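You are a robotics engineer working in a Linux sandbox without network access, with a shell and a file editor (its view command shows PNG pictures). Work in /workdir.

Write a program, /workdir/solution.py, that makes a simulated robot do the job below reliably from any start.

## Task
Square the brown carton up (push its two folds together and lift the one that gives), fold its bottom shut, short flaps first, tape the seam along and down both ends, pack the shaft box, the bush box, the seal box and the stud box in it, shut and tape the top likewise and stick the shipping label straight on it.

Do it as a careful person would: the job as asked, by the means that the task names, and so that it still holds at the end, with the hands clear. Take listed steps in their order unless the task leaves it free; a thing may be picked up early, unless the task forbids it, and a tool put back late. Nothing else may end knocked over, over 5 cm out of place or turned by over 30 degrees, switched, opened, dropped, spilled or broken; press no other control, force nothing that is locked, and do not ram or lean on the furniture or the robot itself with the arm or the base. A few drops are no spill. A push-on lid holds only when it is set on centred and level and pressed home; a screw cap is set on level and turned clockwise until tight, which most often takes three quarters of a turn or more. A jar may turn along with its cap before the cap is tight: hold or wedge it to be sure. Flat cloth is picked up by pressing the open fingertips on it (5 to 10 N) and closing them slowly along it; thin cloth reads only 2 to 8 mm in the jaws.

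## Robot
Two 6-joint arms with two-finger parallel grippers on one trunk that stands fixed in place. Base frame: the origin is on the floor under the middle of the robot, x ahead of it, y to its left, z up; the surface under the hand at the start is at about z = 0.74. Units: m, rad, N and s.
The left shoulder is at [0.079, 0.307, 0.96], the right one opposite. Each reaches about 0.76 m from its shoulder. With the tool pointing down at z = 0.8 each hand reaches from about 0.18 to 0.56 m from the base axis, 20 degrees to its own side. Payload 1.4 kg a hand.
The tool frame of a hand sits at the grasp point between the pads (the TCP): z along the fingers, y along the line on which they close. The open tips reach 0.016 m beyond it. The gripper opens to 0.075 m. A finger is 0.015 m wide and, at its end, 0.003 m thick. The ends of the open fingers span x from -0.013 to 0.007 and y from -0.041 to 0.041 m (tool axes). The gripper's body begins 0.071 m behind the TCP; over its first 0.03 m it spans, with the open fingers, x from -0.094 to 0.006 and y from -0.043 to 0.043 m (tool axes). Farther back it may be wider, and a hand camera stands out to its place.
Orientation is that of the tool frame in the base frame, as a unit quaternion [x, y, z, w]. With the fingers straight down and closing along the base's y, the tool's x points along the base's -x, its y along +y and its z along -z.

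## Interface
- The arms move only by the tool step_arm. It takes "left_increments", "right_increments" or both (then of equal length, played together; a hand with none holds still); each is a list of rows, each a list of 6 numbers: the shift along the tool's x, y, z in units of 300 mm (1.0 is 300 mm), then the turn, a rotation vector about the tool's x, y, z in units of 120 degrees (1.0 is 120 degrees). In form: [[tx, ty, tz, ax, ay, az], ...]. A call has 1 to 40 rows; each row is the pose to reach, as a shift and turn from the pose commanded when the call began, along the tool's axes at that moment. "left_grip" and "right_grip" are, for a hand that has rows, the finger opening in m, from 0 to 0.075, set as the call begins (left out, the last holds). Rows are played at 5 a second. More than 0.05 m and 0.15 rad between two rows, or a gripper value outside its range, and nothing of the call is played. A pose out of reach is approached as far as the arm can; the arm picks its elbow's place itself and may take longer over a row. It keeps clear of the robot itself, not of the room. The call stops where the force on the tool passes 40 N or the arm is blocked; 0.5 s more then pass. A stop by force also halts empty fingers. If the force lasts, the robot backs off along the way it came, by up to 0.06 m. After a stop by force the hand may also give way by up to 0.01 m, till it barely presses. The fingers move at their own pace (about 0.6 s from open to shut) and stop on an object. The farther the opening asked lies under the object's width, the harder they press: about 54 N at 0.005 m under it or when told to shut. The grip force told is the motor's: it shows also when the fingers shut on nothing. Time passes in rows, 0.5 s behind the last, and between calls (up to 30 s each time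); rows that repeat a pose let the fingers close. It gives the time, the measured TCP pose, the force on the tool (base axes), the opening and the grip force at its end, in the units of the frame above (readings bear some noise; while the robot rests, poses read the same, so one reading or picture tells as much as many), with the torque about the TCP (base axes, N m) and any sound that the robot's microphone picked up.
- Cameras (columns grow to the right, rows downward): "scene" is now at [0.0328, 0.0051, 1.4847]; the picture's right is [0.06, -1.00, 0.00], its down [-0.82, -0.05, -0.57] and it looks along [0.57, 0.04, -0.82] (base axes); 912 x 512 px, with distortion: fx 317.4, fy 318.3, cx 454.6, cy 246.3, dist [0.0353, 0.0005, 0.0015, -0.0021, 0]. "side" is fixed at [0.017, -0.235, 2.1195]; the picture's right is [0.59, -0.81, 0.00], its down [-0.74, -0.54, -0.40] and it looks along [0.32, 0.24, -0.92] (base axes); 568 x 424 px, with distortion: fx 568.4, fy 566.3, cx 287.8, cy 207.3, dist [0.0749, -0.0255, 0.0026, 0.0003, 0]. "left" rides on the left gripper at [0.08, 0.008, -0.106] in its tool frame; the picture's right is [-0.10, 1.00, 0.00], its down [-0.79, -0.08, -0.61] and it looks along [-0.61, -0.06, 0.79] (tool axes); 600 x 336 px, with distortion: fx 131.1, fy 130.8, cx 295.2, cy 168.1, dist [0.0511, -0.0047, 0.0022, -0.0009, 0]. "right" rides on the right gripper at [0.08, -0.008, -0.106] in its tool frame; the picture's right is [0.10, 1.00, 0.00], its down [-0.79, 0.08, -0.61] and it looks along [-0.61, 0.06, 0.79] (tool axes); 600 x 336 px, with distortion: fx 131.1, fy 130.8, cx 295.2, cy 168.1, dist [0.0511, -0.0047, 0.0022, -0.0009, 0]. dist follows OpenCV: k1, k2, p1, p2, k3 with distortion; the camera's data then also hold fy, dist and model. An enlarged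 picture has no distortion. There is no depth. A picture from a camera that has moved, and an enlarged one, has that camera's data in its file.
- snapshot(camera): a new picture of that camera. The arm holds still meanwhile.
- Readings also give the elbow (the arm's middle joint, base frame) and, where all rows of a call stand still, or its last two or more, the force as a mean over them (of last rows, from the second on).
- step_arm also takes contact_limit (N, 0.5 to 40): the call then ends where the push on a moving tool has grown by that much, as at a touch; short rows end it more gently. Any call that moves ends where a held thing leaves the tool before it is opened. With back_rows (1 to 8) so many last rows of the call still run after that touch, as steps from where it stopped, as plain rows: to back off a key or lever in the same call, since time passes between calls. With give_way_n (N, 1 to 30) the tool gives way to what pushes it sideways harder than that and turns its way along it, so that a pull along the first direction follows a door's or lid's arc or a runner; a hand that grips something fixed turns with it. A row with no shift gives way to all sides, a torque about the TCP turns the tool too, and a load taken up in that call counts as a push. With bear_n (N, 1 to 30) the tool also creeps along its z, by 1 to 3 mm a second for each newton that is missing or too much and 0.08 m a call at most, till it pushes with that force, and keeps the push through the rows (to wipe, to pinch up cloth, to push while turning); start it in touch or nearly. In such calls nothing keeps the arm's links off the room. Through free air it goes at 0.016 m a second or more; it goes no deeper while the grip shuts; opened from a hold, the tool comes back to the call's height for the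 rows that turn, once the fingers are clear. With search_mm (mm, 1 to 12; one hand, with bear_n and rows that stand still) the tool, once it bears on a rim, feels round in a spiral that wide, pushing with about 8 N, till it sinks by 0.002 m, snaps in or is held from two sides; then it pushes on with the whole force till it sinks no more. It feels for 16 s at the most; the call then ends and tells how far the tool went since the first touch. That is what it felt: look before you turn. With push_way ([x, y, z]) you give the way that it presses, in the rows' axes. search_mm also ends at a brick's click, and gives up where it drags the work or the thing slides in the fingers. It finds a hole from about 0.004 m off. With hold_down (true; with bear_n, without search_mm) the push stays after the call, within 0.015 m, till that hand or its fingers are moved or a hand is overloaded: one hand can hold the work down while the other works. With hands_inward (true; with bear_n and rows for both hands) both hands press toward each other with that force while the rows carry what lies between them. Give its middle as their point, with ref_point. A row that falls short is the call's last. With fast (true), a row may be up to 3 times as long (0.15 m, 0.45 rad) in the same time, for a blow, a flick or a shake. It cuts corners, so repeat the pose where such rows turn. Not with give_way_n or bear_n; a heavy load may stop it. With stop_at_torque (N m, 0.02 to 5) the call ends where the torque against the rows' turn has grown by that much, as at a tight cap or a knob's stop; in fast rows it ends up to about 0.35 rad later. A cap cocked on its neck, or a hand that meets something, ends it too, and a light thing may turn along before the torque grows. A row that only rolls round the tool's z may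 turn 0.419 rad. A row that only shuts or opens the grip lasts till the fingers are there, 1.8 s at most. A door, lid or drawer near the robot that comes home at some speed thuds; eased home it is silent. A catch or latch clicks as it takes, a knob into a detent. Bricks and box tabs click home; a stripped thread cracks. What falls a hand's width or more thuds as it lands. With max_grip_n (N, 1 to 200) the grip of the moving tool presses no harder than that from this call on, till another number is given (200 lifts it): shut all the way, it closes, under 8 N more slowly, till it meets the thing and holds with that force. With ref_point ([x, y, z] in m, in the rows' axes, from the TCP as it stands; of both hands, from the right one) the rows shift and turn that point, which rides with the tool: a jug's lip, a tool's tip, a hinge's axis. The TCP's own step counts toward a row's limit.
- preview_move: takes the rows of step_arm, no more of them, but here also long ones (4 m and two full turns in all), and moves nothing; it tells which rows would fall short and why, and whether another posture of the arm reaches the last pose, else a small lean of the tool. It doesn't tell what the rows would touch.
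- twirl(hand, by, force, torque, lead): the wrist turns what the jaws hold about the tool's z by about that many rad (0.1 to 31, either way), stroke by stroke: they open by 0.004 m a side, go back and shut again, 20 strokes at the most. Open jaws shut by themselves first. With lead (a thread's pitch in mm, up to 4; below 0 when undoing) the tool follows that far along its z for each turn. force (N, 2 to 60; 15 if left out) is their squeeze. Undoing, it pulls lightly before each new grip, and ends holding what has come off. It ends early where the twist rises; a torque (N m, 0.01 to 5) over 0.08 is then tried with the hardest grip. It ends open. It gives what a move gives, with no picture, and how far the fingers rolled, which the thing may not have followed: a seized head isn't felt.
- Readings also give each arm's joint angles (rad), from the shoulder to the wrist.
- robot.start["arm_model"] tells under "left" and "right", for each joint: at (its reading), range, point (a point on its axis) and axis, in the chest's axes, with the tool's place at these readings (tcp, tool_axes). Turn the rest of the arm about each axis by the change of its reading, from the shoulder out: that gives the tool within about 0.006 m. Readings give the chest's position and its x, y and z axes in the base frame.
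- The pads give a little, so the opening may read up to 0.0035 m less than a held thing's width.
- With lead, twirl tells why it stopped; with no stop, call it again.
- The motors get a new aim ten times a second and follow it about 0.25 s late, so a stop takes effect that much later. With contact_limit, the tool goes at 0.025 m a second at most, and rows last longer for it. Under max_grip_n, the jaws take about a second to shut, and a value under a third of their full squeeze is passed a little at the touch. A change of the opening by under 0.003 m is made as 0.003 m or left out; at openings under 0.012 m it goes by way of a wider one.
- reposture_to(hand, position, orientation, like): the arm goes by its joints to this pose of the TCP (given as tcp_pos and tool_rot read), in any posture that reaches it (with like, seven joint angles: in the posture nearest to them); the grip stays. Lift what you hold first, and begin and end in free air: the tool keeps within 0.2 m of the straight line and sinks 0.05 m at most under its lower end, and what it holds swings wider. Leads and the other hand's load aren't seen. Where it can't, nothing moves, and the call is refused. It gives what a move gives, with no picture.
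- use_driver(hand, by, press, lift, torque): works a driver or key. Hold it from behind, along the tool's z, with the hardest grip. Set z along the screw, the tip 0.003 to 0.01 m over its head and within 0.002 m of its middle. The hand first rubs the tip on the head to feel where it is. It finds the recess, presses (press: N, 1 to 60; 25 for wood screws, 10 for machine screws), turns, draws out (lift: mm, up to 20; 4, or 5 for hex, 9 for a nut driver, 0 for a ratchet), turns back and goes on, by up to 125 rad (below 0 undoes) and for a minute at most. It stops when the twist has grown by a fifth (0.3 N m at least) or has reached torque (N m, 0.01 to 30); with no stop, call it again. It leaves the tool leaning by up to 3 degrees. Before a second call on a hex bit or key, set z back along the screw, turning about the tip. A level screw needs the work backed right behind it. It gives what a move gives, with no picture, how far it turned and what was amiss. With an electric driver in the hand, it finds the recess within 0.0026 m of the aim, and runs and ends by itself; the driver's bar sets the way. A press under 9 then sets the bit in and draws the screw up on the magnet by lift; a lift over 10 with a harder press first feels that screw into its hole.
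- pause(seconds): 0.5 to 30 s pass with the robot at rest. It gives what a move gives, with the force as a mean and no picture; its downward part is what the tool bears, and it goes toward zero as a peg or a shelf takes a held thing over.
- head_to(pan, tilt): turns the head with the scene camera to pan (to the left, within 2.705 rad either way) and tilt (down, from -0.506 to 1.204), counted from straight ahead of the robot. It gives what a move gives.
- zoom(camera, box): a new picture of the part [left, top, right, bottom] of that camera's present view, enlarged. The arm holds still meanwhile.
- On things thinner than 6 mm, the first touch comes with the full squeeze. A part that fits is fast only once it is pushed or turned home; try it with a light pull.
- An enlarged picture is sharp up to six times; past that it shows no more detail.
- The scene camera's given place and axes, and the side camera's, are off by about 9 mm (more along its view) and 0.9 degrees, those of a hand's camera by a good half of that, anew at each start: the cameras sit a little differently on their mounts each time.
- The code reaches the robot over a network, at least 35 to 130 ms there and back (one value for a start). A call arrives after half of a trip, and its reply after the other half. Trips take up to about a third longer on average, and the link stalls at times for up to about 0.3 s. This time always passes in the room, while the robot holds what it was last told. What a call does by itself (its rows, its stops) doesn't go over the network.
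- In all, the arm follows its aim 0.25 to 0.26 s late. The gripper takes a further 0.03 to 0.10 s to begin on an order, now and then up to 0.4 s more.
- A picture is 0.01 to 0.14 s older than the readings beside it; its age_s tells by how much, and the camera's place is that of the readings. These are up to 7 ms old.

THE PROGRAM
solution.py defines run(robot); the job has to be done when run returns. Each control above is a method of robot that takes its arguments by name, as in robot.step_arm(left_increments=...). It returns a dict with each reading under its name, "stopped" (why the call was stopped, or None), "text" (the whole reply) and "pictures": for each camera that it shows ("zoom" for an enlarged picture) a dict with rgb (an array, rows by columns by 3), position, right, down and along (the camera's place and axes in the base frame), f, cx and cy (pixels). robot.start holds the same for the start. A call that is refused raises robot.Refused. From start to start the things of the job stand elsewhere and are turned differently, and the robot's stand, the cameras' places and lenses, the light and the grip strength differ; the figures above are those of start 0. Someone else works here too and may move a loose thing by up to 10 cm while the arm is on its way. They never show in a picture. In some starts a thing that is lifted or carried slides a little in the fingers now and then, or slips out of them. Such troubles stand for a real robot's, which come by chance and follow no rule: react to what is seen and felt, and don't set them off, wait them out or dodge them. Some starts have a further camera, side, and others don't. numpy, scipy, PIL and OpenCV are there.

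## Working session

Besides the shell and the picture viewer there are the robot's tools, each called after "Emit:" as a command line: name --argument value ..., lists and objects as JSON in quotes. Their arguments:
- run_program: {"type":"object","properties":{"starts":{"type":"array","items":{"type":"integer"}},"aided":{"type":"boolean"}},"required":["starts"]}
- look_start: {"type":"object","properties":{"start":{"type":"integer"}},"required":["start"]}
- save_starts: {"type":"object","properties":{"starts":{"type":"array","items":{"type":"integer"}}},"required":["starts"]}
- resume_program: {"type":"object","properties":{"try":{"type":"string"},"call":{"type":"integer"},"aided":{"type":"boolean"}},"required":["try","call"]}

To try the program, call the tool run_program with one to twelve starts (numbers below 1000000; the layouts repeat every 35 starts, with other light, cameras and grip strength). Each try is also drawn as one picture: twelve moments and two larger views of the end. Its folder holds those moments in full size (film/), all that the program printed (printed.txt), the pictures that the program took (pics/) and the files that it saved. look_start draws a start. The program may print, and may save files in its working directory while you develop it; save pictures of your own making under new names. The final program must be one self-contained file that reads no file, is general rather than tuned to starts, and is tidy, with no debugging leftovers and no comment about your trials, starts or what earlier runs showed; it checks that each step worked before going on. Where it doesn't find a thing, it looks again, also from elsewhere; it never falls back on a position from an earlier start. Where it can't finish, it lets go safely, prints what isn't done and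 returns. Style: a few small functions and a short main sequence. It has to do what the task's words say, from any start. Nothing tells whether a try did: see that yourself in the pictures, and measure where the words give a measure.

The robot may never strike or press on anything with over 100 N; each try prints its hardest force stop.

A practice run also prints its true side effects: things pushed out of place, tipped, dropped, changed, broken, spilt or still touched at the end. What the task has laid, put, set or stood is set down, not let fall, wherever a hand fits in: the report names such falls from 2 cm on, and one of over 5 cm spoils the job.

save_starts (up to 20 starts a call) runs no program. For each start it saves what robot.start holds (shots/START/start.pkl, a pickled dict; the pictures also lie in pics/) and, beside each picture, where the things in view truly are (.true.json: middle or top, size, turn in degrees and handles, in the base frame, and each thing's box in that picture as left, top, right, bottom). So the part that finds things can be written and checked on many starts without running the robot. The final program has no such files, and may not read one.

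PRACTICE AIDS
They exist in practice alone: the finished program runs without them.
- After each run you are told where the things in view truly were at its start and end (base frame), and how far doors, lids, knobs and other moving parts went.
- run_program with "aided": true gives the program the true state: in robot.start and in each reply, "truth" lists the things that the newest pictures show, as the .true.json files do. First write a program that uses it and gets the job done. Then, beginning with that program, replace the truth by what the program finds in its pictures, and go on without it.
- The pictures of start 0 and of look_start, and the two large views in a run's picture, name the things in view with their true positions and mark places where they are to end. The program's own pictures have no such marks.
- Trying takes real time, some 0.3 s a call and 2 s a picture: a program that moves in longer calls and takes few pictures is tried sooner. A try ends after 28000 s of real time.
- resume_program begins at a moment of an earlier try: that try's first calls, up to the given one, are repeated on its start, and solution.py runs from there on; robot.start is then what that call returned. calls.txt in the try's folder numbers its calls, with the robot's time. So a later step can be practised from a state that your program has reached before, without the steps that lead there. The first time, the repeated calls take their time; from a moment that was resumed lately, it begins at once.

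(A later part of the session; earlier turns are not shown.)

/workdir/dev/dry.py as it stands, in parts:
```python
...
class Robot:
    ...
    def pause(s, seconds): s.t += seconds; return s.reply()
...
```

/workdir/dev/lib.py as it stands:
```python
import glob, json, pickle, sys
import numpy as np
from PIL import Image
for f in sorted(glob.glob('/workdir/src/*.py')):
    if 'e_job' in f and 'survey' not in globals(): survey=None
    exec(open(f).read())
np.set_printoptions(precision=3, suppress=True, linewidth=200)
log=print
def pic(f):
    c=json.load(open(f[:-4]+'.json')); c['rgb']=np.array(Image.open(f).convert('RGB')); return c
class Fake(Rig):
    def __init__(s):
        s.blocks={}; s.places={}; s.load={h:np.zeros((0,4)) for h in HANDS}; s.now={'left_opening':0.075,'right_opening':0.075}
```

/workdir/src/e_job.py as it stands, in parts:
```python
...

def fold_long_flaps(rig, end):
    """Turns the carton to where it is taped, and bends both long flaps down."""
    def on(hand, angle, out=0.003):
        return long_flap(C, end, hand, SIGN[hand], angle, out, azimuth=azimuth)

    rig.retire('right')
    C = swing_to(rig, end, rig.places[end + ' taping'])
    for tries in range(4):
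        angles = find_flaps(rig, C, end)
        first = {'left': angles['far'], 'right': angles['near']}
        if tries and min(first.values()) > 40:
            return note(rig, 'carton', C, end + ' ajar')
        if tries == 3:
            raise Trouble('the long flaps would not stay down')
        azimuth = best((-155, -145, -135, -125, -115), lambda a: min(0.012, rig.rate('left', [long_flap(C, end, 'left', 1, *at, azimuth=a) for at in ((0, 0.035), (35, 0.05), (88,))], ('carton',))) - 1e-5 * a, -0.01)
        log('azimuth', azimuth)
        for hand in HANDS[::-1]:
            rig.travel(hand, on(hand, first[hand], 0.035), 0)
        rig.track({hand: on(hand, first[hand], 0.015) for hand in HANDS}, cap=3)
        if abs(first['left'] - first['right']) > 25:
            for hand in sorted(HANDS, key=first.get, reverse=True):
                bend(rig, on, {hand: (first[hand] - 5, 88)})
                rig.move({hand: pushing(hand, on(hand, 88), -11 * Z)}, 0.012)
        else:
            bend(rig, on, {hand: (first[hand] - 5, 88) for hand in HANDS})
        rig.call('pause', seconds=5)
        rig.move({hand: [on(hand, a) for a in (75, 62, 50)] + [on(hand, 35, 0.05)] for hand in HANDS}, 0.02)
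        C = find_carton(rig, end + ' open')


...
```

```bash
cd /workdir && cat dev/aid.py dev/debug.py build.py dev/dry.py
```

```text
# ---- aided perception
def truth(rig, snap=True, at=None, radius=0.2):
    seen = rig.__dict__.setdefault('seen', {})
    t = {x['name'].replace('brown carton ', ''): x for x in rig.now.get('truth', [])}
    if any('wall' in k for k in t):
        for k in [k for k in seen if 'wall' in k]: del seen[k]
    seen.update(t)
    return seen
_plain = Rig.call
def _keeping(self, name, **k):
    truth(self); r = _plain(self, name, **k); truth(self); return r
Rig.call = _keeping
def true_tube(t):
    est = []
    for k in ('left wall', 'right wall', 'back wall'):
        if k not in t: continue
        x = t[k]; c = np.array(x['centre']); a = unit(x['axis']); d = c - x['pivot']; d = unit(d - (d @ a) * a)
        if k == 'back wall': s = 180 - x['now']; l = d; w = turn(a, s - 180) @ l; c = c - 0.087 * w
        else: s = x['now']; w = d if k == 'right wall' else -d; l = turn(a, 180 - s) @ w; c = c + 0.122 * l * (1 if k == 'right wall' else -1)
        est.append(np.r_[c, a, l, w, s])
    if not est: return None
    e = np.mean(est, 0); return dict(c=e[:3], a=unit(e[3:6]), l=unit(e[6:9]), w=unit(e[9:12]), s=e[12])
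def need(rig, test, at=None, radius=0.2):
    for n in range(2):
        t = truth(rig, True, at, radius)
        if test(t): return t
        rig.retire()
    raise Trouble('not seen')
def true_pose(x): return flat(*x['centre'][:2], x['yaw'], x['foot_top_z'][0])
def survey(rig):
    rig.blocks['table'] = [block(pose(), [0.15, -1, 0.6], [1.2, 1, 0.82])]
    truth(rig, False); rig.retire(); rig.call('head_to', pan=0, tilt=1.05); look(rig)
    find_table(rig, View(rig.now['pictures']['scene']))
    t = rig.seen
    lb = t['shipping label']; F = flat(*lb['centre'][:2], lb['yaw'] + 90) @ pose([0.026, 0, 0]); note(rig, 'feeder', F); find_label(rig)
    rig.places['gun home'] = find_gun(rig); find_carton(rig, 'flat')
    for name in BOXES: find_box(rig, name)
def find_gun(rig):
    t = truth(rig, True, rig.places['gun'][:3, 3] if 'gun' in rig.places else rig.seen['red tape gun']['centre'], 0.08)
    case(rig, 'gun', t['red tape gun']['centre'], 0.18); log('gun', t['red tape gun']['centre'], t['red tape gun']['yaw'], t['red tape gun']['tilt'])
    return note(rig, 'gun', true_pose(t['red tape gun'])) if 'red tape gun' in t else rig.places['gun']
def find_box(rig, name):
    t = truth(rig, True, rig.places[name][:3, 3] if name in rig.places else rig.seen[name]['centre'], 0.1)
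    if name in t: log(name, t[name]['centre'], t[name]['yaw'], t[name]['tilt'])
    return note(rig, name, true_pose(t[name])) if name in t else rig.places[name]
def flaps(t): return ' '.join(f"{''.join(w[0] for w in k.split())}={x['now']:.0f}" for k, x in sorted(t.items()) if 'now' in x and abs(x['now']) > 2)
def find_carton(rig, shape):
    t = need(rig, true_tube, rig.places['carton'][:3, 3] + 0.07 * Z if 'carton' in rig.places else None); f = true_tube(t); yaw = np.degrees(np.arctan2(-f['l'][0], f['l'][1]))
    C = flat(*f['c'][:2], yaw)
    if shape == 'flat': C = C @ pose([0, 0.087, 0])
    case(rig, shape, C[:3, 3] + 0.08 * Z, 0.25)
    log('carton', shape, C[:2, 3], round(f['c'][2], 3), round(yaw, 1), flaps(t))
    end = shape.split()[0]; upright = abs(f['a'][2]) > 0.97
    if shape != 'flat' and (abs(f['s'] - 90) > 14 or upright != (shape != 'lying')): raise Trouble('carton in a wrong state')
    if end in CREASE:
        a = find_flaps(rig, C, end)
        if abs(f['c'][2] - TABLE - CREASE[end] + DEPTH) > 0.012: raise Trouble('carton at a wrong height')
        if min(a['far'], a['near']) < {'open': -20, 'ajar': 30, 'shut': 80}[shape.split()[1]]: raise Trouble('flaps wrong')
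    return note(rig, 'carton', C, shape)
def find_flaps(rig, C, end):
    t = truth(rig); out = {}
    for k, x in t.items():
        if k.endswith(end + ' flap'):
            p = put(np.linalg.inv(C), x['pivot'])
            if p[2] > 0.05: out[('left' if p[1] > 0 else 'right') if k[0] in 'lr' else ('far' if p[0] > 0 else 'near')] = x['now']
    return {k: out.get(k, 0) for k in ('left', 'right', 'far', 'near')}
def find_packed(rig, C, name):
    case(rig, 'packed', put(C, 0.05 * Z), 0.2); t = truth(rig)
    for n in BOXES: log('  in', n, put(np.linalg.inv(C), t[n]['centre']), round(wrap(t[n]['yaw'] - yaw_of(C), 180)), t[n]['tilt'])
def find_shear(rig, C):
    f = true_tube(truth(rig)); return round(f['s'], 1) if f else -1
def true_gun(rig):
    G = rig.at('right') @ np.linalg.inv(TAPING_GRASP)
    x = truth(rig, True, put(G, ROLLER), 0.1).get('red tape gun')
    if not x: return None
    c = put(G, [0, 0, 0.029]); h = put(G, [-0.0935, -0.0168, 0.029])
    R = Rotation.align_vectors([np.subtract(x['handles'][0], x['centre']), G[:3, 2]], [h - c, G[:3, 2]], weights=[100, 0.001])[0].as_matrix()
    return np.array(x['centre']) + R @ (put(G, ROLLER) - c), put(G, ROLLER)
def find_roller(rig, guess):
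    case(rig, 'roller', guess, 0.11); p = true_gun(rig)[0]; ray = unit(p - rig.wide['position'])
    return axes(ray, Z).T[:2], p
def turn_report(rig, stage):
    f = true_tube(truth(rig)); C, p, a = stage
    return f and (put(np.linalg.inv(C), f['c']), round(f['s']), 'axis', C[:3, :3].T @ f['a'], [put(np.linalg.inv(C), tip_of(rig.at(h))) - p for h in HANDS])
def tape_shot(rig, C, end): case(rig, 'taped', put(C, CREASE[end] * Z), 0.17)
def roller_report(rig, C, end):
    g = true_gun(rig); t = truth(rig, False); f = true_tube(t)
    if g is None: return ''
    mm = lambda p: ((put(np.linalg.inv(C), p) - (CREASE[end] + 0.0035) * Z) * 1000).round().astype(int).tolist()
    return f"true {mm(g[0])} read {mm(g[1])} box {mm(f['c'])[:2] if f else ''}"
def case(rig, name, point, radius):
    look(rig, np.asarray(point, float), radius)
    with open('cases.pk', 'ab') as f: pickle.dump((name, rig.n, rig.now['pictures']['zoom'], dict(rig.seen), {h: (rig.at(h), rig.opening(h)) for h in HANDS}), f)
def find_label(rig):
    x = truth(rig)['shipping label']; rig.places['label'] = flat(*x['centre'][:2], x['yaw'] + 90, 0.815); return rig.places['label']
def find_held_label(rig, P):
    case(rig, 'label', P[:3, 3], 0.13); x = truth(rig)['shipping label']; log('label', x['centre'], x['yaw'], x['tilt'], x['foot_top_z']); return flat(*x['centre'][:2], x['yaw'] + 90, P[2, 3])

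import inspect
SNAP = {'slide_box', 'bend', 'Stroke', 'roll', 'hold_down', 'pack', 'take_label', 'press_label'}
_traced = Rig.call
def _trace(self, name, **k):
    r = _traced(self, name, **k)
    if name not in ('step_arm', 'pause'): return r
    who = [f.function for f in inspect.stack(0)[1:12] if f.function not in ('call', 'play', 'move', '<lambda>', '<genexpr>', 'run', '<module>')]
    t = {x['name'].replace('brown carton ', ''): x for x in r.get('truth', [])}; f = true_tube(t) or true_tube(self.seen)
    C = flat(*f['c'][:2], np.degrees(np.arctan2(-f['l'][0], f['l'][1]))) if f else pose()
    mm = lambda p: np.round(np.asarray(p) * 1000).astype(int).tolist()
    hands = ' '.join(f"{h[0].upper()}{mm(put(np.linalg.inv(C), tip_of(self.at(h))))}F{np.round(C[:3, :3].T @ self.force(h)).astype(int).tolist()}o{1000 * self.opening(h):.0f}" for h in HANDS if h + '_increments' in k or name == 'pause')
    things = ' '.join(f"{n[:4]}{mm(t[n]['centre'])}/{t[n]['yaw']:.0f}/{t[n]['tilt']}" for n in (*BOXES, 'shipping label', 'red tape gun') if n in t and np.linalg.norm(np.subtract(t[n]['centre'], self.__dict__.setdefault('was', {}).get(n, 0))) > 0.0015 and not self.was.update({n: t[n]['centre']}))
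    print(self.n, f"{r['time']:.0f}", '<'.join(who[:3]), f"C{mm(f['c']) if f else ''}/{yaw_of(C):.0f}/{np.degrees(np.arccos(min(1, abs(f['a'][2])))) if f else 0:.0f}", flaps({a: b for a, b in t.items() if a[:2] != 'le' or 'flap' in a if a[:7] != 'right w'}), hands, things, r.get('heard') or '', (r['stopped'] or '')[:70], file=open('t.txt', 'a'))
    if SNAP & set(who[:3]) and 'travel' not in who and self.n - getattr(self, 'snapped', 0) > 2:
        hand = 'right' if 'roll' in who or 'take_label' in who else 'left'
        point = tip_of(self.at(hand)) if {'slide_box', 'take_label', 'press_label'} & set(who) else put(C, [0, 0, f['c'][2] - TABLE + 0.05])
        keep = self.now.get('truth'); case(self, 'snap', point, 0.2); self.snapped = self.n
    return r
Rig.call = _trace


# ---- development only
import pickle, time, traceback
from PIL import Image
np.set_printoptions(precision=3, suppress=True, linewidth=200)
T0 = time.time()
def log(*a): print(*a, file=open('o.txt', 'a'))
def shot(rig, name, camera='scene'):
    Image.fromarray(rig.call('snapshot', camera=camera)['pictures'][camera]['rgb']).save(name + '.png')
_call = Rig.call
def call(self, name, **k):
    self.n = getattr(self, 'n', 0) + 1; r = _call(self, name, **k)
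    short = [v for a, v in r.items() if 'out of reach' in a]
    if r.get('stopped') or short: log('  STOP', self.n, str(r['stopped'])[:100], [x[:100] for x in short])
    return r
Rig.call = call
def run(robot):
    global STEPS
    rig = Rig(robot); states = {}
    if 'choose' in globals(): STEPS = choose(rig) or STEPS
    if FROM:
        states = {k: v for k, v in pickle.load(open(f'/workdir/runs/{FROM}/steps.pk', 'rb')).items() if k <= FIRST}
        state = pickle.loads(states[FIRST]); state['now'].update(rig.now); rig.__dict__.update(state)
    def keep(i):
        states[i] = pickle.dumps({**{k: v for k, v in rig.__dict__.items() if k != 'robot'}, 'now': {k: v for k, v in rig.now.items() if k not in ('pictures', 'text')}})
        pickle.dump(states, open('steps.pk', 'wb'))
    for i, (name, step) in list(enumerate(STEPS))[FIRST:LAST + 1]:
        keep(i); log(f'== {i} {name}: call {getattr(rig, "n", 0)} t {rig.now["time"]:.0f} cpu {time.process_time():.0f} real {time.time() - T0:.0f}')
        try: step(rig)
        except Exception:
            log(traceback.format_exc()[-900:]); shot(rig, 'fail'); return
    keep(i + 1); log(f'== {i + 1} end: call {rig.n} t {rig.now["time"]:.0f} real {time.time() - T0:.0f}')
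    if 'extra' in globals(): extra(rig)
IDS = {0: (0.715, 0.474), 1: (0.628, 0.256), 2: (0.681, 0.296), 3: (0.618, 0.419), 4: (0.514, 0.372), 5: (0.657, 0.217), 6: (0.479, 0.432), 7: (0.678, 0.203), 8: (0.653, 0.43), 9: (0.573, 0.331), 10: (0.731, 0.395), 11: (0.6, 0.187), 12: (0.474, 0.52), 13: (0.656, 0.513), 14: (0.576, 0.382), 15: (0.595, 0.473), 16: (0.575, 0.201), 17: (0.651, 0.368), 18: (0.563, 0.183), 19: (0.605, 0.214), 20: (0.662, 0.332), 21: (0.704, 0.321), 22: (0.412, 0.265), 23: (0.738, 0.358), 24: (0.559, 0.278), 25: (0.53, 0.38), 26: (0.72, 0.479), 27: (0.393, 0.534), 28: (0.616, 0.397), 29: (0.576, 0.41), 30: (0.654, 0.459), 31: (0.648, 0.315), 32: (0.541, 0.229), 33: (0.555, 0.318), 34: (0.573, 0.582)}
def layout(rig):
    c = truth(rig)['shaft box']['centre'][:2]; return min(IDS, key=lambda s: np.hypot(*np.subtract(IDS[s], c)))
"""build.py final | [aid] [RUN FIRST] [to LAST] [+file]"""
import sys, glob, pickle, re
a = sys.argv[1:]
parts = sorted(glob.glob('/workdir/src/*.py'))
text = lambda fs: ''.join(open(f).read() for f in fs)
if a == ['final']:
    s = re.sub(r'^ *log\(.*\n', '', text(parts), flags=re.M)
else:
    extra = [x[1:] for x in a if x[0] == '+']; a = [x for x in a if x[0] != '+']
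    aid = 'aid' in a; a = [x for x in a if x != 'aid']; last = 99
    if 'to' in a: last = int(a[a.index('to') + 1]); a = a[:a.index('to')]
    run = (a[0] if '_' in a[0] else glob.glob(f'/workdir/runs/{int(a[0]):03d}_*')[0].split('/')[-1]) if a else None; first = int(a[1]) if a else 0
    k = next(i for i, f in enumerate(parts) if 'e_job' in f)
    s = text(parts[:k] + ['/workdir/dev/aid.py'] * aid + parts[k:] + ['/workdir/dev/debug.py'] + extra) + f'FROM, FIRST, LAST = {run!r}, {first}, min({last}, len(STEPS) - 1)\n'
    if run: print(run, 'call', pickle.loads(pickle.load(open(f'/workdir/runs/{run}/steps.pk', 'rb'))[first])['n'])
open('/workdir/solution.py', 'w').write(s); compile(s, 'solution.py', 'exec')
"""dry.py [noise] layouts... : runs the job on an ideal robot and reports reach and clearance."""
import sys, time, traceback, inspect
exec(open('/workdir/dev/lib.py').read())
exec('def true_tube' + open('/workdir/dev/aid.py').read().split('def true_tube')[1].split('def need')[0])
def true_pose(x): return flat(*x['centre'][:2], x['yaw'], x['foot_top_z'][0])
def show(T): return f'({T[0,3]:.2f},{T[1,3]:.2f},{yaw_of(T):.0f})'
LAY = pickle.load(open('/workdir/dev/layouts.pk', 'rb'))
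class Robot:
    def __init__(s, start):
        s.start = start; s.T = {h: pose(start[h + '_tcp_pos'], Rotation.from_quat(start[h + '_tool_rot']).as_matrix()) for h in HANDS}
        s.open = {h: 0.075 for h in HANDS}; s.t = 0; s.width = 0; s.worst = {}; s.cpu = time.process_time()
    def reply(s):
        r = {'stopped': None, 'time': s.t}
        for h in HANDS: r.update({h + '_tcp_pos': s.T[h][:3, 3], h + '_tool_rot': Rotation.from_matrix(s.T[h][:3, :3]).as_quat(), h + '_opening': s.open[h]})
        return r
    def flag(s, what, v):
        who = [f.function for f in inspect.stack(0)[2:9] if f.function not in ('call', 'play', 'move', 'step_arm', 'track', 'shift', '<lambda>', 'grip', 'wrapped')][:2]
        k = (what, '<'.join(who)); s.worst[k] = min(v, s.worst.get(k, 9))
    def step_arm(s, **a):
        rows = {}
        for h in HANDS:
            if h + '_grip' in a: s.open[h] = max(a[h + '_grip'], s.width if a[h + '_grip'] == 0 else 0)
            if h + '_increments' not in a: continue
            inc = np.array(a[h + '_increments']); P = [s.T[h] @ pose(r[:3] * 0.3, Rotation.from_rotvec(r[3:] * np.radians(120)).as_matrix()) for r in inc]
            if any(d > 0.05 or g > 0.15 for d, g in map(gap, [s.T[h]] + P, P)): s.flag('STEP', -1)
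            rows[h] = P; s.T[h] = P[-1]; n = len(P)
        balls = {}
        for h in HANDS:
            q = np.array([joints(h, T) for T in rows.get(h, [s.T[h]])]); balls[h] = arm_balls(h, q, s.rig.riding(h, s.open[h]))
            if h not in rows: continue
            m = np.minimum(q - LOW, HIGH - q).min(0)
            if m.min() < -0.03: s.flag(f'{h[0]} joint{m.argmin() + 1}', m.min())
            for name, bl in [('body', BODY)] + list(s.rig.blocks.items()):
                if name in ('carton', 'table') or name == s.target: continue
                c = clearance(balls[h], bl).min()
                if c < (-0.006 if name == 'body' else -0.002): s.flag(f'{h[0]} {name}', c)
        c = min(clearance(balls['left'][min(i, len(balls['left']) - 1)][None], [], balls['right'][min(i, len(balls['right']) - 1)])[0] for i in range(0, n, 2))
        if c < 0.005: s.flag('arms', c)
        s.t += n / 5 + 0.6; return s.reply()
    def pause(s, seconds): s.t += seconds; return s.reply()
    def head_to(s, **a): s.t += 1; return s.reply()
def jitter(T, d, a): return pose(T[:3, 3] + NOISE * np.r_[RNG.uniform(-d, d, 2), 0], turn(Z, NOISE * RNG.uniform(-a, a)) @ T[:3, :3])
def find_gun(rig): return note(rig, 'gun', rig.places['gun'])
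def find_box(rig, name): return note(rig, name, rig.places[name])
def find_carton(rig, shape): return note(rig, 'carton', rig.places['carton'], shape)
def find_shear(rig, C): return rig.shear
def find_roller(rig, guess): return None
def find_packed(*a): pass
def find_flaps(rig, C, end): return dict(rig.__dict__.setdefault('bent', {}).get(end, dict(left=0, right=0, far=0, near=0)))
def _bent(rig, on, spans, *a):
    who = inspect.stack(0)[2]; end = who.frame.f_locals['end']; a = find_flaps(rig, None, end)
    a.update(dict(far=50, near=50) if 'long' in who.function else dict(near=40) if on.__name__ == 'trap' else dict(left=90, right=90)); rig.bent[end] = a
def turn_report(*a): pass
def tape_shot(*a): pass
def flaps(*a): pass
def truth(*a): pass
Rig.anchor = lambda s, h: s.adrift.discard(h)
Rig.allows = lambda *a: True
def span(rig): rig.sp = getattr(rig, 'sp', 1) - 0.002; return rig.sp
def roller_report(*a): return ''
def find_label(rig): return rig.places['label']
def find_held_label(rig, P): return P
def wrap_fn(name, before=None, after=None):
    f = globals()[name]
    def wrapped(rig, *a, **k):
        if before: before(rig, *a)
        r = f(rig, *a, **k)
        if after: after(rig, *a)
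        return r
    globals()[name] = wrapped
def _p(rig, hand, name, grasp, width, *a): rig.robot.width = width; rig.robot.target = name; rig.robot.count[name] = rig.robot.count.get(name, 0) + 1
wrap_fn('pick', _p, lambda rig, *a: setattr(rig.robot, 'width', 0))
def _d(rig, start, goal, *a):
    rig.robot.count['drag'] = rig.robot.count.get('drag', 0) + 1; rig.places['carton'] = jitter(goal, 0.015, 3)
wrap_fn('drag', None, _d)
wrap_fn('turn_over', None, lambda rig, *a: rig.places.update(carton=jitter(rig.places['carton'], 0.008, 3)))
wrap_fn('bend', None, _bent)
Stroke.touch = lambda s, *a: s.roll(*a)
wrap_fn('crack_open', None, lambda rig, *a: setattr(rig, 'shear', 45))
wrap_fn('lift_fold', None, lambda rig, C, angles: setattr(rig, 'shear', min(90, angles[-1])))
wrap_fn('fold_short_flaps', None, lambda rig, *a: rig.places.update(carton=jitter(rig.places['carton'], 0.015, 3)))
if 'slide_box' in globals():
    def _s(rig, name, place, *a): rig.robot.count['slide'] = rig.robot.count.get('slide', 0) + 1; note(rig, name, jitter(place, 0.01, 8))
    wrap_fn('slide_box', lambda rig, name, *a: setattr(rig.robot, 'target', name), _s)
wrap_fn('swing_poses_', None) if 0 else 0
wrap_fn('swing_to', lambda rig, *a: rig.robot.count.update(swing=rig.robot.count.get('swing', 0) + 1))
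wrap_fn('take_label', lambda rig, *a: setattr(rig.robot, 'target', 'feeder'))
def setup(s):
    start = pickle.load(open(f'/workdir/shots/{s}/start.pkl', 'rb')); robot = Robot(start); rig = robot.rig = Rig(robot); robot.target = None; robot.count = {}
    t = {k.replace('brown carton ', ''): v for k, v in LAY[s].items()}
    fs = glob.glob(f'/workdir/runs/064_start{s}/data.pk')
    if fs: T, d = pickle.load(open(fs[0], 'rb')); t.update({k.replace('brown carton ', ''): v for k, v in T.items()}); find_table(rig, View(d['wide']))
    else:
        near, right, left, foot, a, b = TABLES[s]
        rig.table = block(pose(), [near, right, -2], [near + 0.7, left, 0]); rig.blocks['table'] = [block(pose(), [near - 0.02, right, 0.6], [1.2, left, TABLE])]
        rig.blocks['leaflet'] = [block(pose([foot - 0.005, 0, TABLE], turn(Y, 12)), [0, a - 0.01, 0], [0.12, b + 0.01, 0.29])]
    lb = t['shipping label']; rig.places['label'] = flat(*lb['centre'][:2], lb['yaw'] + 90, 0.815); note(rig, 'feeder', flat(*lb['centre'][:2], lb['yaw'] + 90) @ pose([0.026, 0, 0]))
    f = true_tube(t); C = note(rig, 'carton', flat(*f['c'][:2], np.degrees(np.arctan2(-f['l'][0], f['l'][1]))) @ pose([0, 0.087, 0]), 'flat')
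    rig.places['gun home'] = note(rig, 'gun', true_pose(t['red tape gun']) if 'red tape gun' in t else flat(lb['centre'][0] + 0.05, lb['centre'][1] + 0.17, 0))
    for b in BOXES: note(rig, b, true_pose(t[b]))
    rig.retire(); rig.shear = 0
    return rig
TABLES = pickle.load(open('/workdir/dev/tables.pk', 'rb'))
log = lambda *a: 0
if __name__ == '__main__':
    NOISE = float(sys.argv[1]); last = int(sys.argv[2])
    for s in map(int, sys.argv[3:]) if sys.argv[3:] else range(35):
        RNG = np.random.default_rng(s); t0 = time.process_time(); rig = setup(s); err = ''
        for i, (name, step) in list(enumerate(STEPS))[1:last + 1]:
            rig.robot.target = None
            try: step(rig)
            except Trouble as e: err = f'FAIL {i} {e} @' + '<'.join(f.name for f in traceback.extract_tb(e.__traceback__)[::-1][:4] if f.name != 'wrapped'); break
        R = rig.robot
        print(s, f't {R.t:.0f} cpu {time.process_time() - t0:.0f}', {k[:4]: v for k, v in R.count.items()}, *(show(rig.places[k]) for k in ('squaring', 'station', 'bench', 'bottom taping') if k in rig.places), err,
              '; '.join(f'{k[0]} {v:.3f} {k[1]}' for k, v in R.worst.items()), flush=True)
```

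```bash
cd /workdir && for s in 19 3 2 15; do grep '^==' runs/073_start$s/o.txt; done; tail -25 runs/073_start19/o.txt; tail -12 runs/073_start19/t.txt
```

```text
== 0 looking over the table: call 0 t 0 cpu 0 real 0
== 1 readying the tape gun: call 8 t 10 cpu 1 real 33
== 2 clearing the table: call 32 t 51 cpu 2 real 188
== 3 squaring the carton: call 51 t 98 cpu 11 real 345
== 4 turning it bottom up: call 80 t 180 cpu 11 real 642
== 5 folding the short bottom flaps: call 92 t 202 cpu 11 real 716
== 6 folding the long bottom flaps: call 117 t 264 cpu 12 real 963
== 7 taping the bottom: call 150 t 312 cpu 13 real 1154
== 0 looking over the table: call 0 t 0 cpu 0 real 0
== 1 readying the tape gun: call 8 t 10 cpu 0 real 35
== 2 clearing the table: call 33 t 56 cpu 2 real 235
== 3 squaring the carton: call 52 t 107 cpu 12 real 406
== 4 turning it bottom up: call 81 t 189 cpu 13 real 699
== 5 folding the short bottom flaps: call 93 t 211 cpu 13 real 784
== 6 folding the long bottom flaps: call 118 t 272 cpu 14 real 1037
== 7 taping the bottom: call 150 t 318 cpu 15 real 1224
== 0 looking over the table: call 0 t 0 cpu 0 real 0
== 1 readying the tape gun: call 8 t 10 cpu 1 real 35
== 2 clearing the table: call 32 t 51 cpu 2 real 193
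== 3 squaring the carton: call 71 t 137 cpu 13 real 453
== 4 turning it bottom up: call 100 t 221 cpu 14 real 742
== 5 folding the short bottom flaps: call 112 t 243 cpu 14 real 818
== 6 folding the long bottom flaps: call 138 t 305 cpu 15 real 1080
== 7 taping the bottom: call 184 t 367 cpu 16 real 1306
== 0 looking over the table: call 0 t 0 cpu 0 real 0
== 1 readying the tape gun: call 8 t 11 cpu 0 real 42
== 2 clearing the table: call 32 t 55 cpu 2 real 225
== 3 squaring the carton: call 51 t 108 cpu 12 real 403
== 4 turning it bottom up: call 82 t 194 cpu 13 real 746
== 5 folding the short bottom flaps: call 94 t 218 cpu 13 real 836
== 6 folding the long bottom flaps: call 119 t 280 cpu 14 real 1092
== 7 taping the bottom: call 180 t 355 cpu 15 real 1423
 bend 60 2
 bend 74 1
 bend 88 7
 bend 88 3
carton bottom open [ 0.451 -0.04 ] 0.876 49.3 bbf=52 bw=92 fbf=47 lbf=99 lw=88 rbf=93
== 7 taping the bottom: call 150 t 312 cpu 13 real 1154
gun [0.366, -0.595, 0.769] 175.0 0
carton bottom ajar [ 0.451 -0.04 ] 0.876 49.3 bbf=52 bw=92 fbf=47 lbf=99 lw=88 rbf=93
  STOP 166 stopped in row 10 (left hand): the arm was blocked (hand on something outside); the commanded pose i []
hold 0.03391239123083978 [0. 0. 0.] bbf=70 bw=92 fbf=72 lbf=99 lw=88 rbf=93
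carton bottom shut [ 0.455 -0.039] 0.876 48.7 bbf=70 bw=92 fbf=72 lbf=99 lw=88 rbf=93
Traceback (most recent call last):
  File "solution.py", line 1652, in run
    try: step(rig)
         ~~~~^^^^^
  File "solution.py", line 1614, in <lambda>
    ('taping the bottom', lambda rig: tape(rig, 'bottom')),
                                      ~~~~^^^^^^^^^^^^^^^
  File "solution.py", line 1282, in tape
    C = find_carton(rig, end + ' shut')
  File "solution.py", line 597, in find_carton
    if min(a['far'], a['near']) < {'open': -20, 'ajar': 30, 'shut': 80}[shape.split()[1]]: raise Trouble('flaps wrong')
                                                                                           ^^^^^^^^^^^^^^^^^^^^^^^^^^^^
<run_path>.Trouble: flaps wrong

152 318 travel<pick<take_gun C[451, -40, 876]/49/0 bbf=52 bw=92 fbf=47 lbf=99 R[-431, -330, 67]F[0, 0, -1]o52   
153 319 track<pick<take_gun C[451, -40, 876]/49/0 bbf=52 bw=92 fbf=47 lbf=99 R[-431, -329, 54]F[0, 0, -2]o52   
154 320 track<pick<take_gun C[451, -40, 876]/49/0 bbf=52 bw=92 fbf=47 lbf=99 R[-432, -328, 8]F[0, 0, -1]o52   
155 322 grip<pick<take_gun C[451, -40, 876]/49/0 bbf=52 bw=92 fbf=47 lbf=99 R[-433, -328, 6]F[0, 0, -1]o22   
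156 323 shift<pick<take_gun C[451, -40, 876]/49/0 bbf=52 bw=92 fbf=47 lbf=99 R[-430, -329, 23]F[0, 1, 6]o22 red [367, -594, 784]/173/1  
158 326 travel<hold_down<tape C[451, -40, 876]/49/0 bbf=52 bw=92 fbf=47 lbf=99 rbf=93 L[0, 69, 273]F[0, 1, 1]o75 red [368, -595, 785]/173/1  
159 327 track<hold_down<tape C[451, -40, 876]/49/0 bbf=52 bw=92 fbf=50 lbf=99 rbf=93 L[0, 68, 247]F[0, -3, -2]o75   
161 328 track<hold_down<tape C[454, -39, 876]/49/0 bbf=57 bw=92 fbf=55 lbf=99 rbf=93 L[-6, 64, 239]F[0, -2, -3]o62   
162 329 track<hold_down<tape C[454, -38, 876]/48/0 bbf=66 bw=92 fbf=64 lbf=99 rbf=93 L[-6, 64, 229]F[0, -2, -5]o53   
163 330 track<hold_down<tape C[454, -39, 876]/48/0 bbf=75 bw=92 fbf=74 lbf=99 rbf=93 L[-5, 64, 217]F[0, -1, -6]o48   
165 331 track<hold_down<tape C[454, -39, 876]/48/0 bbf=83 bw=92 fbf=83 lbf=99 rbf=93 L[-5, 64, 208]F[0, -1, -7]o45   
166 334 hold_down<tape<_run_code C[455, -39, 876]/49/0 bbf=70 bw=92 fbf=72 lbf=99 rbf=93 L[-3, 57, 224]F[0, -2, -19]o45 red [374, -594, 775]/173/3  stopped in row 10 (left hand): the arm was blocked (hand on something 
```

```bash
cd /workdir && ls -d runs/* | tail -40 | tr '\n' ' '; ls runs/073_start19; python3 - <<'E'
import glob,os,time
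for d in sorted(glob.glob('/workdir/runs/*'))[-60:]:
    fs=glob.glob(d+'/*')
    if fs: print(os.path.basename(d), time.strftime('%d %H:%M',time.gmtime(max(map(os.path.getmtime,fs)))), end=' | ')
E
```

```text
runs/064_start34 runs/064_start6 runs/065_start1 runs/066_start1 runs/067_start1 runs/068_start1 runs/068_start11 runs/068_start15 runs/068_start3 runs/068_start32 runs/068_start9 runs/069_start1 runs/069_start11 runs/069_start12 runs/069_start15 runs/069_start3 runs/069_start32 runs/070_start14 runs/070_start15 runs/070_start19 runs/070_start3 runs/070_start32 runs/071_start1 runs/071_start14 runs/071_start15 runs/071_start19 runs/071_start3 runs/072_start1 runs/072_start14 runs/072_start19 runs/072_start25 runs/072_start3 runs/073_start1 runs/073_start10 runs/073_start14 runs/073_start15 runs/073_start19 runs/073_start2 runs/073_start25 runs/073_start3 calls.txt
cases.pk
fail.png
film
film.png
o.txt
pics
printed.txt
solution.py
steps.pk
t.txt
054_start31 28 15:01 | 055_start31 28 15:06 | 056_start31 28 15:11 | 057_start31 28 15:21 | 058_start31 28 15:28 | 059_start31 28 15:57 | 060_start31 28 17:13 | 061_start31 28 17:46 | 062_start25 28 17:59 | 063_start25 28 18:02 | 064_start0 28 18:07 | 064_start1 28 18:06 | 064_start10 28 18:05 | 064_start11 28 18:07 | 064_start13 28 18:07 | 064_start14 28 18:05 | 064_start15 28 18:06 | 064_start21 28 18:05 | 064_start23 28 18:06 | 064_start3 28 18:05 | 064_start34 28 18:06 | 064_start6 28 18:07 | 065_start1 28 18:16 | 066_start1 28 18:18 | 067_start1 28 18:27 | 068_start1 28 18:44 | 068_start11 28 18:46 | 068_start15 28 18:42 | 068_start3 28 18:36 | 068_start32 28 18:34 | 068_start9 28 18:36 | 069_start1 28 19:42 | 069_start11 28 19:39 | 069_start12 28 19:19 | 069_start15 28 19:30 | 069_start3 28 19:29 | 069_start32 28 19:18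 | 070_start14 28 21:06 | 070_start15 28 21:07 | 070_start19 28 21:05 | 070_start3 28 21:13 | 070_start32 28 20:54 | 071_start1 28 21:56 | 071_start14 28 22:17 | 071_start15 28 22:00 | 071_start19 28 22:20 | 071_start3 28 22:17 | 072_start1 28 22:53 | 072_start14 28 23:11 | 072_start19 28 23:58 | 072_start25 28 22:57 | 072_start3 28 23:10 | 073_start1 29 00:29 | 073_start10 29 00:29 | 073_start14 29 00:39 | 073_start15 29 00:43 | 073_start19 29 00:39 | 073_start2 29 00:41 | 073_start25 29 00:42 | 073_start3 29 00:40 | 
```

```bash
cd /workdir && awk '/fold_long|swing_to/' runs/073_start14/t.txt | cut -c1-190 | sed 's/track<//; s/fold_long_flaps/FL/' | head -70; tail -12 runs/073_start14/o.txt
```

```text
119 282 travel<retire<FL C[488, 34, 876]/9/0 bw=92 lbf=98 rbf=101 R[-390, -610, 242]F[0, 0, 1]o0   
121 286 travel<swing_to<FL C[489, 34, 876]/9/0 bw=92 lbf=98 rbf=101 L[86, 48, 291]F[0, -1, 0]o70   
122 286 swing_to<FL C[489, 34, 876]/9/0 bw=92 lbf=98 rbf=101 L[86, 48, 272]F[0, 0, 1]o70   
123 288 swing_to<FL C[489, 34, 876]/9/0 bw=92 lbf=98 rbf=101 L[86, 46, 251]F[0, 0, 1]o70   
124 289 grip<swing_to<FL C[489, 36, 877]/7/0 bbf=2 bw=91 lbf=98 rbf=101 L[83, 47, 253]F[0, 0, 0]o3   
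125 291 swing_to<FL C[487, 27, 876]/17/0 bbf=2 bw=92 lbf=98 rbf=101 L[84, 44, 253]F[0, 0, 0]o3   
126 292 swing_to<FL C[484, 14, 877]/25/0 bbf=3 bw=92 lbf=98 rbf=101 L[83, 45, 252]F[0, 0, 0]o3   
127 293 swing_to<FL C[481, 0, 877]/35/1 bw=92 lbf=98 rbf=100 L[84, 45, 253]F[0, 0, 0]o3   
128 294 swing_to<FL C[478, -15, 877]/43/0 bw=92 lbf=98 rbf=100 L[85, 45, 252]F[0, 0, 0]o3   
129 296 swing_to<FL C[475, -28, 876]/53/0 bw=92 lbf=98 rbf=100 L[86, 44, 252]F[0, 0, 0]o3   
130 296 swing_to<FL C[475, -28, 876]/53/0 bw=92 lbf=98 rbf=100 L[86, 44, 252]F[0, 0, 0]o3   
131 298 grip<swing_to<FL C[475, -27, 876]/53/0 bw=92 lbf=98 rbf=100 L[85, 45, 250]F[0, 0, 0]o50   
132 299 shift<swing_to<FL C[475, -27, 876]/53/0 bw=92 lbf=98 rbf=100 L[86, 45, 291]F[0, 1, 1]o50   
134 304 travel<FL<_run_code C[475, -27, 876]/53/0 bw=92 lbf=98 rbf=100 R[-125, -13, 253]F[1, 0, 0]o0   
135 308 travel<FL<_run_code C[475, -27, 876]/53/0 bw=92 lbf=98 rbf=100 L[119, 12, 257]F[0, 0, 0]o0   
136 308 FL<_run_code C[475, -27, 876]/53/0 bw=92 lbf=98 rbf=100 L[100, 12, 251]F[0, 1, 1]o0 R[-105, -10, 254]F[1, 0, 0]o0   
137 309 bend<FL C[475, -27, 876]/53/0 bw=92 lbf=98 rbf=100 L[94, 12, 256]F[0, 0, 1]o0 R[-98, -13, 254]F[2, 0, -1]o0   
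139 310 bend<FL C[482, -26, 876]/55/0 bbf=4 bw=92 fbf=4 lbf=98 rbf=100 L[87, 11, 256]F[-1, 0, 0]o0 R[-88, -5, 254]F[2, 0, -1]o0   
140 312 bend<FL C[484, -24, 876]/56/0 bbf=13 bw=92 fbf=9 lbf=98 rbf=100 L[75, 11, 254]F[-4, 0, -1]o0 R[-82, -2, 244]F[6, 0, -1]o0   
141 313 bend<FL C[491, -14, 876]/60/0 bbf=34 bw=92 fbf=12 lbf=98 rbf=100 L[46, 10, 245]F[-6, 0, -1]o0 R[-80, 1, 245]F[8, 0, -2]o0   
143 314 bend<FL C[508, 23, 877]/66/0 bbf=25 bw=92 lbf=98 rbf=100 L[-46, 20, 237]F[-1, 1, 1]o0 R[-89, 9, 241]F[3, 0, 0]o0   
144 315 bend<FL C[509, 28, 876]/65/0 bbf=25 bw=92 lbf=98 rbf=100 L[-40, 21, 219]F[1, 1, 1]o0 R[-90, 2, 230]F[1, 0, -1]o0   
145 316 bend<FL C[510, 29, 876]/66/0 bbf=25 bw=92 lbf=98 rbf=100 L[-38, 14, 213]F[0, 0, 0]o0 R[-89, 3, 207]F[0, 0, 0]o0   
147 317 bend<FL C[510, 30, 876]/65/0 bbf=25 bw=92 lbf=98 rbf=100 L[-45, 15, 196]F[0, 0, 0]o0 R[-88, 0, 196]F[1, 0, -1]o0   
148 318 bend<FL C[510, 29, 876]/65/0 bbf=25 bw=92 lbf=98 rbf=100 L[-46, 16, 193]F[0, 0, 0]o0 R[-87, 0, 194]F[2, 0, -2]o0   
149 324 FL<_run_code<_run_module_as_main C[510, 29, 876]/65/0 bbf=25 bw=92 lbf=98 rbf=100 L[-45, 17, 193]F[0, 0, -1]o0 R[-87, 0, 194]F[2, 0, -2]o0   
150 326 FL<_run_code<_run_module_as_main C[510, 31, 876]/66/0 bbf=25 bw=92 lbf=98 rbf=100 L[21, 1, 272]F[0, 0, 0]o0 R[-155, 16, 270]F[-1, 0, 1]o0   
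152 327 travel<FL<_run_code C[511, 32, 876]/66/0 bbf=25 bw=92 lbf=98 rbf=100 R[-122, -12, 257]F[0, 0, 0]o0   
153 329 travel<FL<_run_code C[511, 32, 876]/66/0 bbf=25 bw=92 lbf=98 rbf=100 L[88, 12, 261]F[0, 0, 1]o0   
154 330 FL<_run_code C[511, 32, 876]/66/0 bbf=25 bw=92 lbf=98 rbf=100 L[71, 12, 252]F[0, 0, 1]o0 R[-104, -10, 255]F[1, 0, 0]o0   
155 330 bend<FL C[511, 32, 876]/66/0 bbf=25 bw=92 lbf=98 rbf=100 L[66, 12, 253]F[0, 0, 0]o0 R[-97, -12, 255]F[1, 0, -1]o0   
157 332 bend<FL C[517, 40, 876]/68/0 bbf=26 bw=92 lbf=98 rbf=100 L[57, 12, 252]F[0, 0, 1]o0 R[-90, -7, 254]F[1, 0, 0]o0   
158 332 bend<FL C[525, 48, 876]/73/0 bbf=31 bw=92 fbf=2 lbf=98 rbf=100 L[50, 11, 250]F[-1, 0, 0]o0 R[-89, 6, 248]F[2, 0, 0]o0   
159 333 bend<FL C[527, 54, 876]/75/0 bbf=42 bw=92 fbf=6 lbf=98 rbf=100 L[35, 11, 244]F[-3, 0, 0]o0 R[-84, 2, 241]F[4, 0, -1]o0   
161 334 bend<FL C[532, 88, 876]/78/0 bbf=25 bw=92 lbf=98 rbf=100 L[-39, 20, 235]F[0, 0, 0]o0 R[-89, 10, 234]F[1, 0, 0]o0   
162 335 bend<FL C[532, 91, 876]/78/0 bbf=25 bw=92 lbf=98 rbf=100 L[-39, 15, 221]F[0, 0, -1]o0 R[-89, 2, 220]F[1, 0, 0]o0   
163 336 bend<FL C[533, 95, 876]/78/0 bbf=25 bw=92 lbf=98 rbf=100 L[-42, 16, 203]F[0, 0, -1]o0 R[-88, 0, 205]F[0, 0, -1]o0   
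165 337 bend<FL C[533, 93, 876]/78/0 bbf=25 bw=92 lbf=98 rbf=100 L[-45, 17, 191]F[0, 0, -1]o0 R[-87, 0, 194]F[1, 0, -1]o0   
166 343 FL<_run_code<_run_module_as_main C[533, 93, 876]/78/0 bbf=25 bw=92 lbf=98 rbf=100 L[-45, 17, 191]F[0, 0, -1]o0 R[-87, 1, 194]F[1, 0, -1]o0   
167 345 FL<_run_code<_run_module_as_main C[532, 94, 876]/77/0 bbf=25 bw=92 lbf=98 rbf=100 L[24, 2, 273]F[0, 0, 0]o0 R[-154, 13, 269]F[-1, 0, 1]o0   
169 347 travel<FL<_run_code C[533, 95, 876]/77/0 bbf=25 bw=92 lbf=98 rbf=100 R[-122, -11, 258]F[0, 0, 0]o0   
170 348 travel<FL<_run_code C[533, 95, 876]/77/0 bbf=25 bw=92 lbf=98 rbf=100 L[88, 13, 260]F[0, 0, 1]o0   
171 349 FL<_run_code C[533, 95, 876]/77/0 bbf=25 bw=92 lbf=98 rbf=100 L[71, 12, 254]F[0, 0, 0]o0 R[-103, -12, 256]F[1, 0, 0]o0   
172 350 bend<FL C[533, 95, 876]/77/0 bbf=25 bw=92 lbf=98 rbf=100 L[65, 12, 251]F[0, 0, 0]o0 R[-96, -12, 252]F[0, 0, 0]o0   
174 351 bend<FL C[536, 103, 876]/79/0 bbf=25 bw=92 lbf=98 rbf=100 L[59, 13, 253]F[0, 0, 0]o0 R[-88, -7, 259]F[1, 0, -1]o0   
175 352 bend<FL C[538, 110, 876]/80/0 bbf=30 bw=92 fbf=3 lbf=98 rbf=100 L[51, 12, 250]F[-1, 0, 0]o0 R[-86, -10, 246]F[2, 0, 0]o0   
176 353 bend<FL C[540, 116, 876]/82/0 bbf=42 bw=92 fbf=5 lbf=98 rbf=100 L[33, 11, 244]F[-3, -1, -1]o0 R[-80, -7, 246]F[4, 1, -1]o0   
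178 354 bend<FL C[540, 120, 876]/83/0 bbf=57 bw=92 fbf=5 lbf=98 rbf=100 L[18, 10, 232]F[-4, 0, -1]o0 R[-80, 2, 215]F[6, 0, 0]o0   
179 356 bend<FL C[534, 170, 876]/80/0 bbf=28 bw=92 lbf=98 rbf=100 L[-70, 6, 218]F[0, 0, 0]o0 R[-91, 4, 209]F[0, 0, 2]o0   
180 357 bend<FL C[534, 170, 876]/80/0 bbf=28 bw=92 lbf=98 rbf=100 L[-57, 1, 206]F[0, -1, -1]o0 R[-109, 3, 203]F[0, 0, 0]o0   
182 358 bend<FL C[534, 169, 876]/80/0 bbf=28 bw=92 lbf=98 rbf=100 L[-51, -1, 191]F[-1, 0, -1]o0 R[-149, 46, 154]F[0, 0, 1]o0   
183 364 FL<_run_code<_run_module_as_main C[534, 169, 876]/80/0 bbf=28 bw=92 lbf=98 rbf=100 L[-53, -1, 190]F[0, 0, -1]o0 R[-149, 46, 154]F[0, 0, 1]o0   
184 365 FL<_run_code<_run_module_as_main C[534, 169, 876]/80/0 bbf=28 bw=92 lbf=98 rbf=100 L[-51, 0, 203]F[19, 12, 23]o0 R[-102, -16, 206]F[-23, 4, 18]o0   
carton bottom open [0.534 0.169] 0.876 80.2 bbf=28 bw=92 lbf=98 lw=88 rbf=100
Traceback (most recent call last):
  File "solution.py", line 1652, in run
    try: step(rig)
         ~~~~^^^^^
  File "solution.py", line 1613, in <lambda>
    ('folding the long bottom flaps', lambda rig: fold_long_flaps(rig, 'bottom')),
                                                  ~~~~~~~~~~~~~~~^^^^^^^^^^^^^^^
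  File "solution.py", line 1151, in fold_long_flaps
    raise Trouble('the long flaps would not stay down')
<run_path>.Trouble: the long flaps would not stay down
```

```bash
cd /workdir && cp solution.py /tmp/solution_073.py && cat > solution.py <<'E'
import time
def run(robot):
    t0 = time.time()
    robot.pause(seconds=6)
    print('real', time.strftime('%H:%M:%S', time.gmtime(t0)), time.strftime('%H:%M:%S', time.gmtime()))
E
```

```text
(no output)
```

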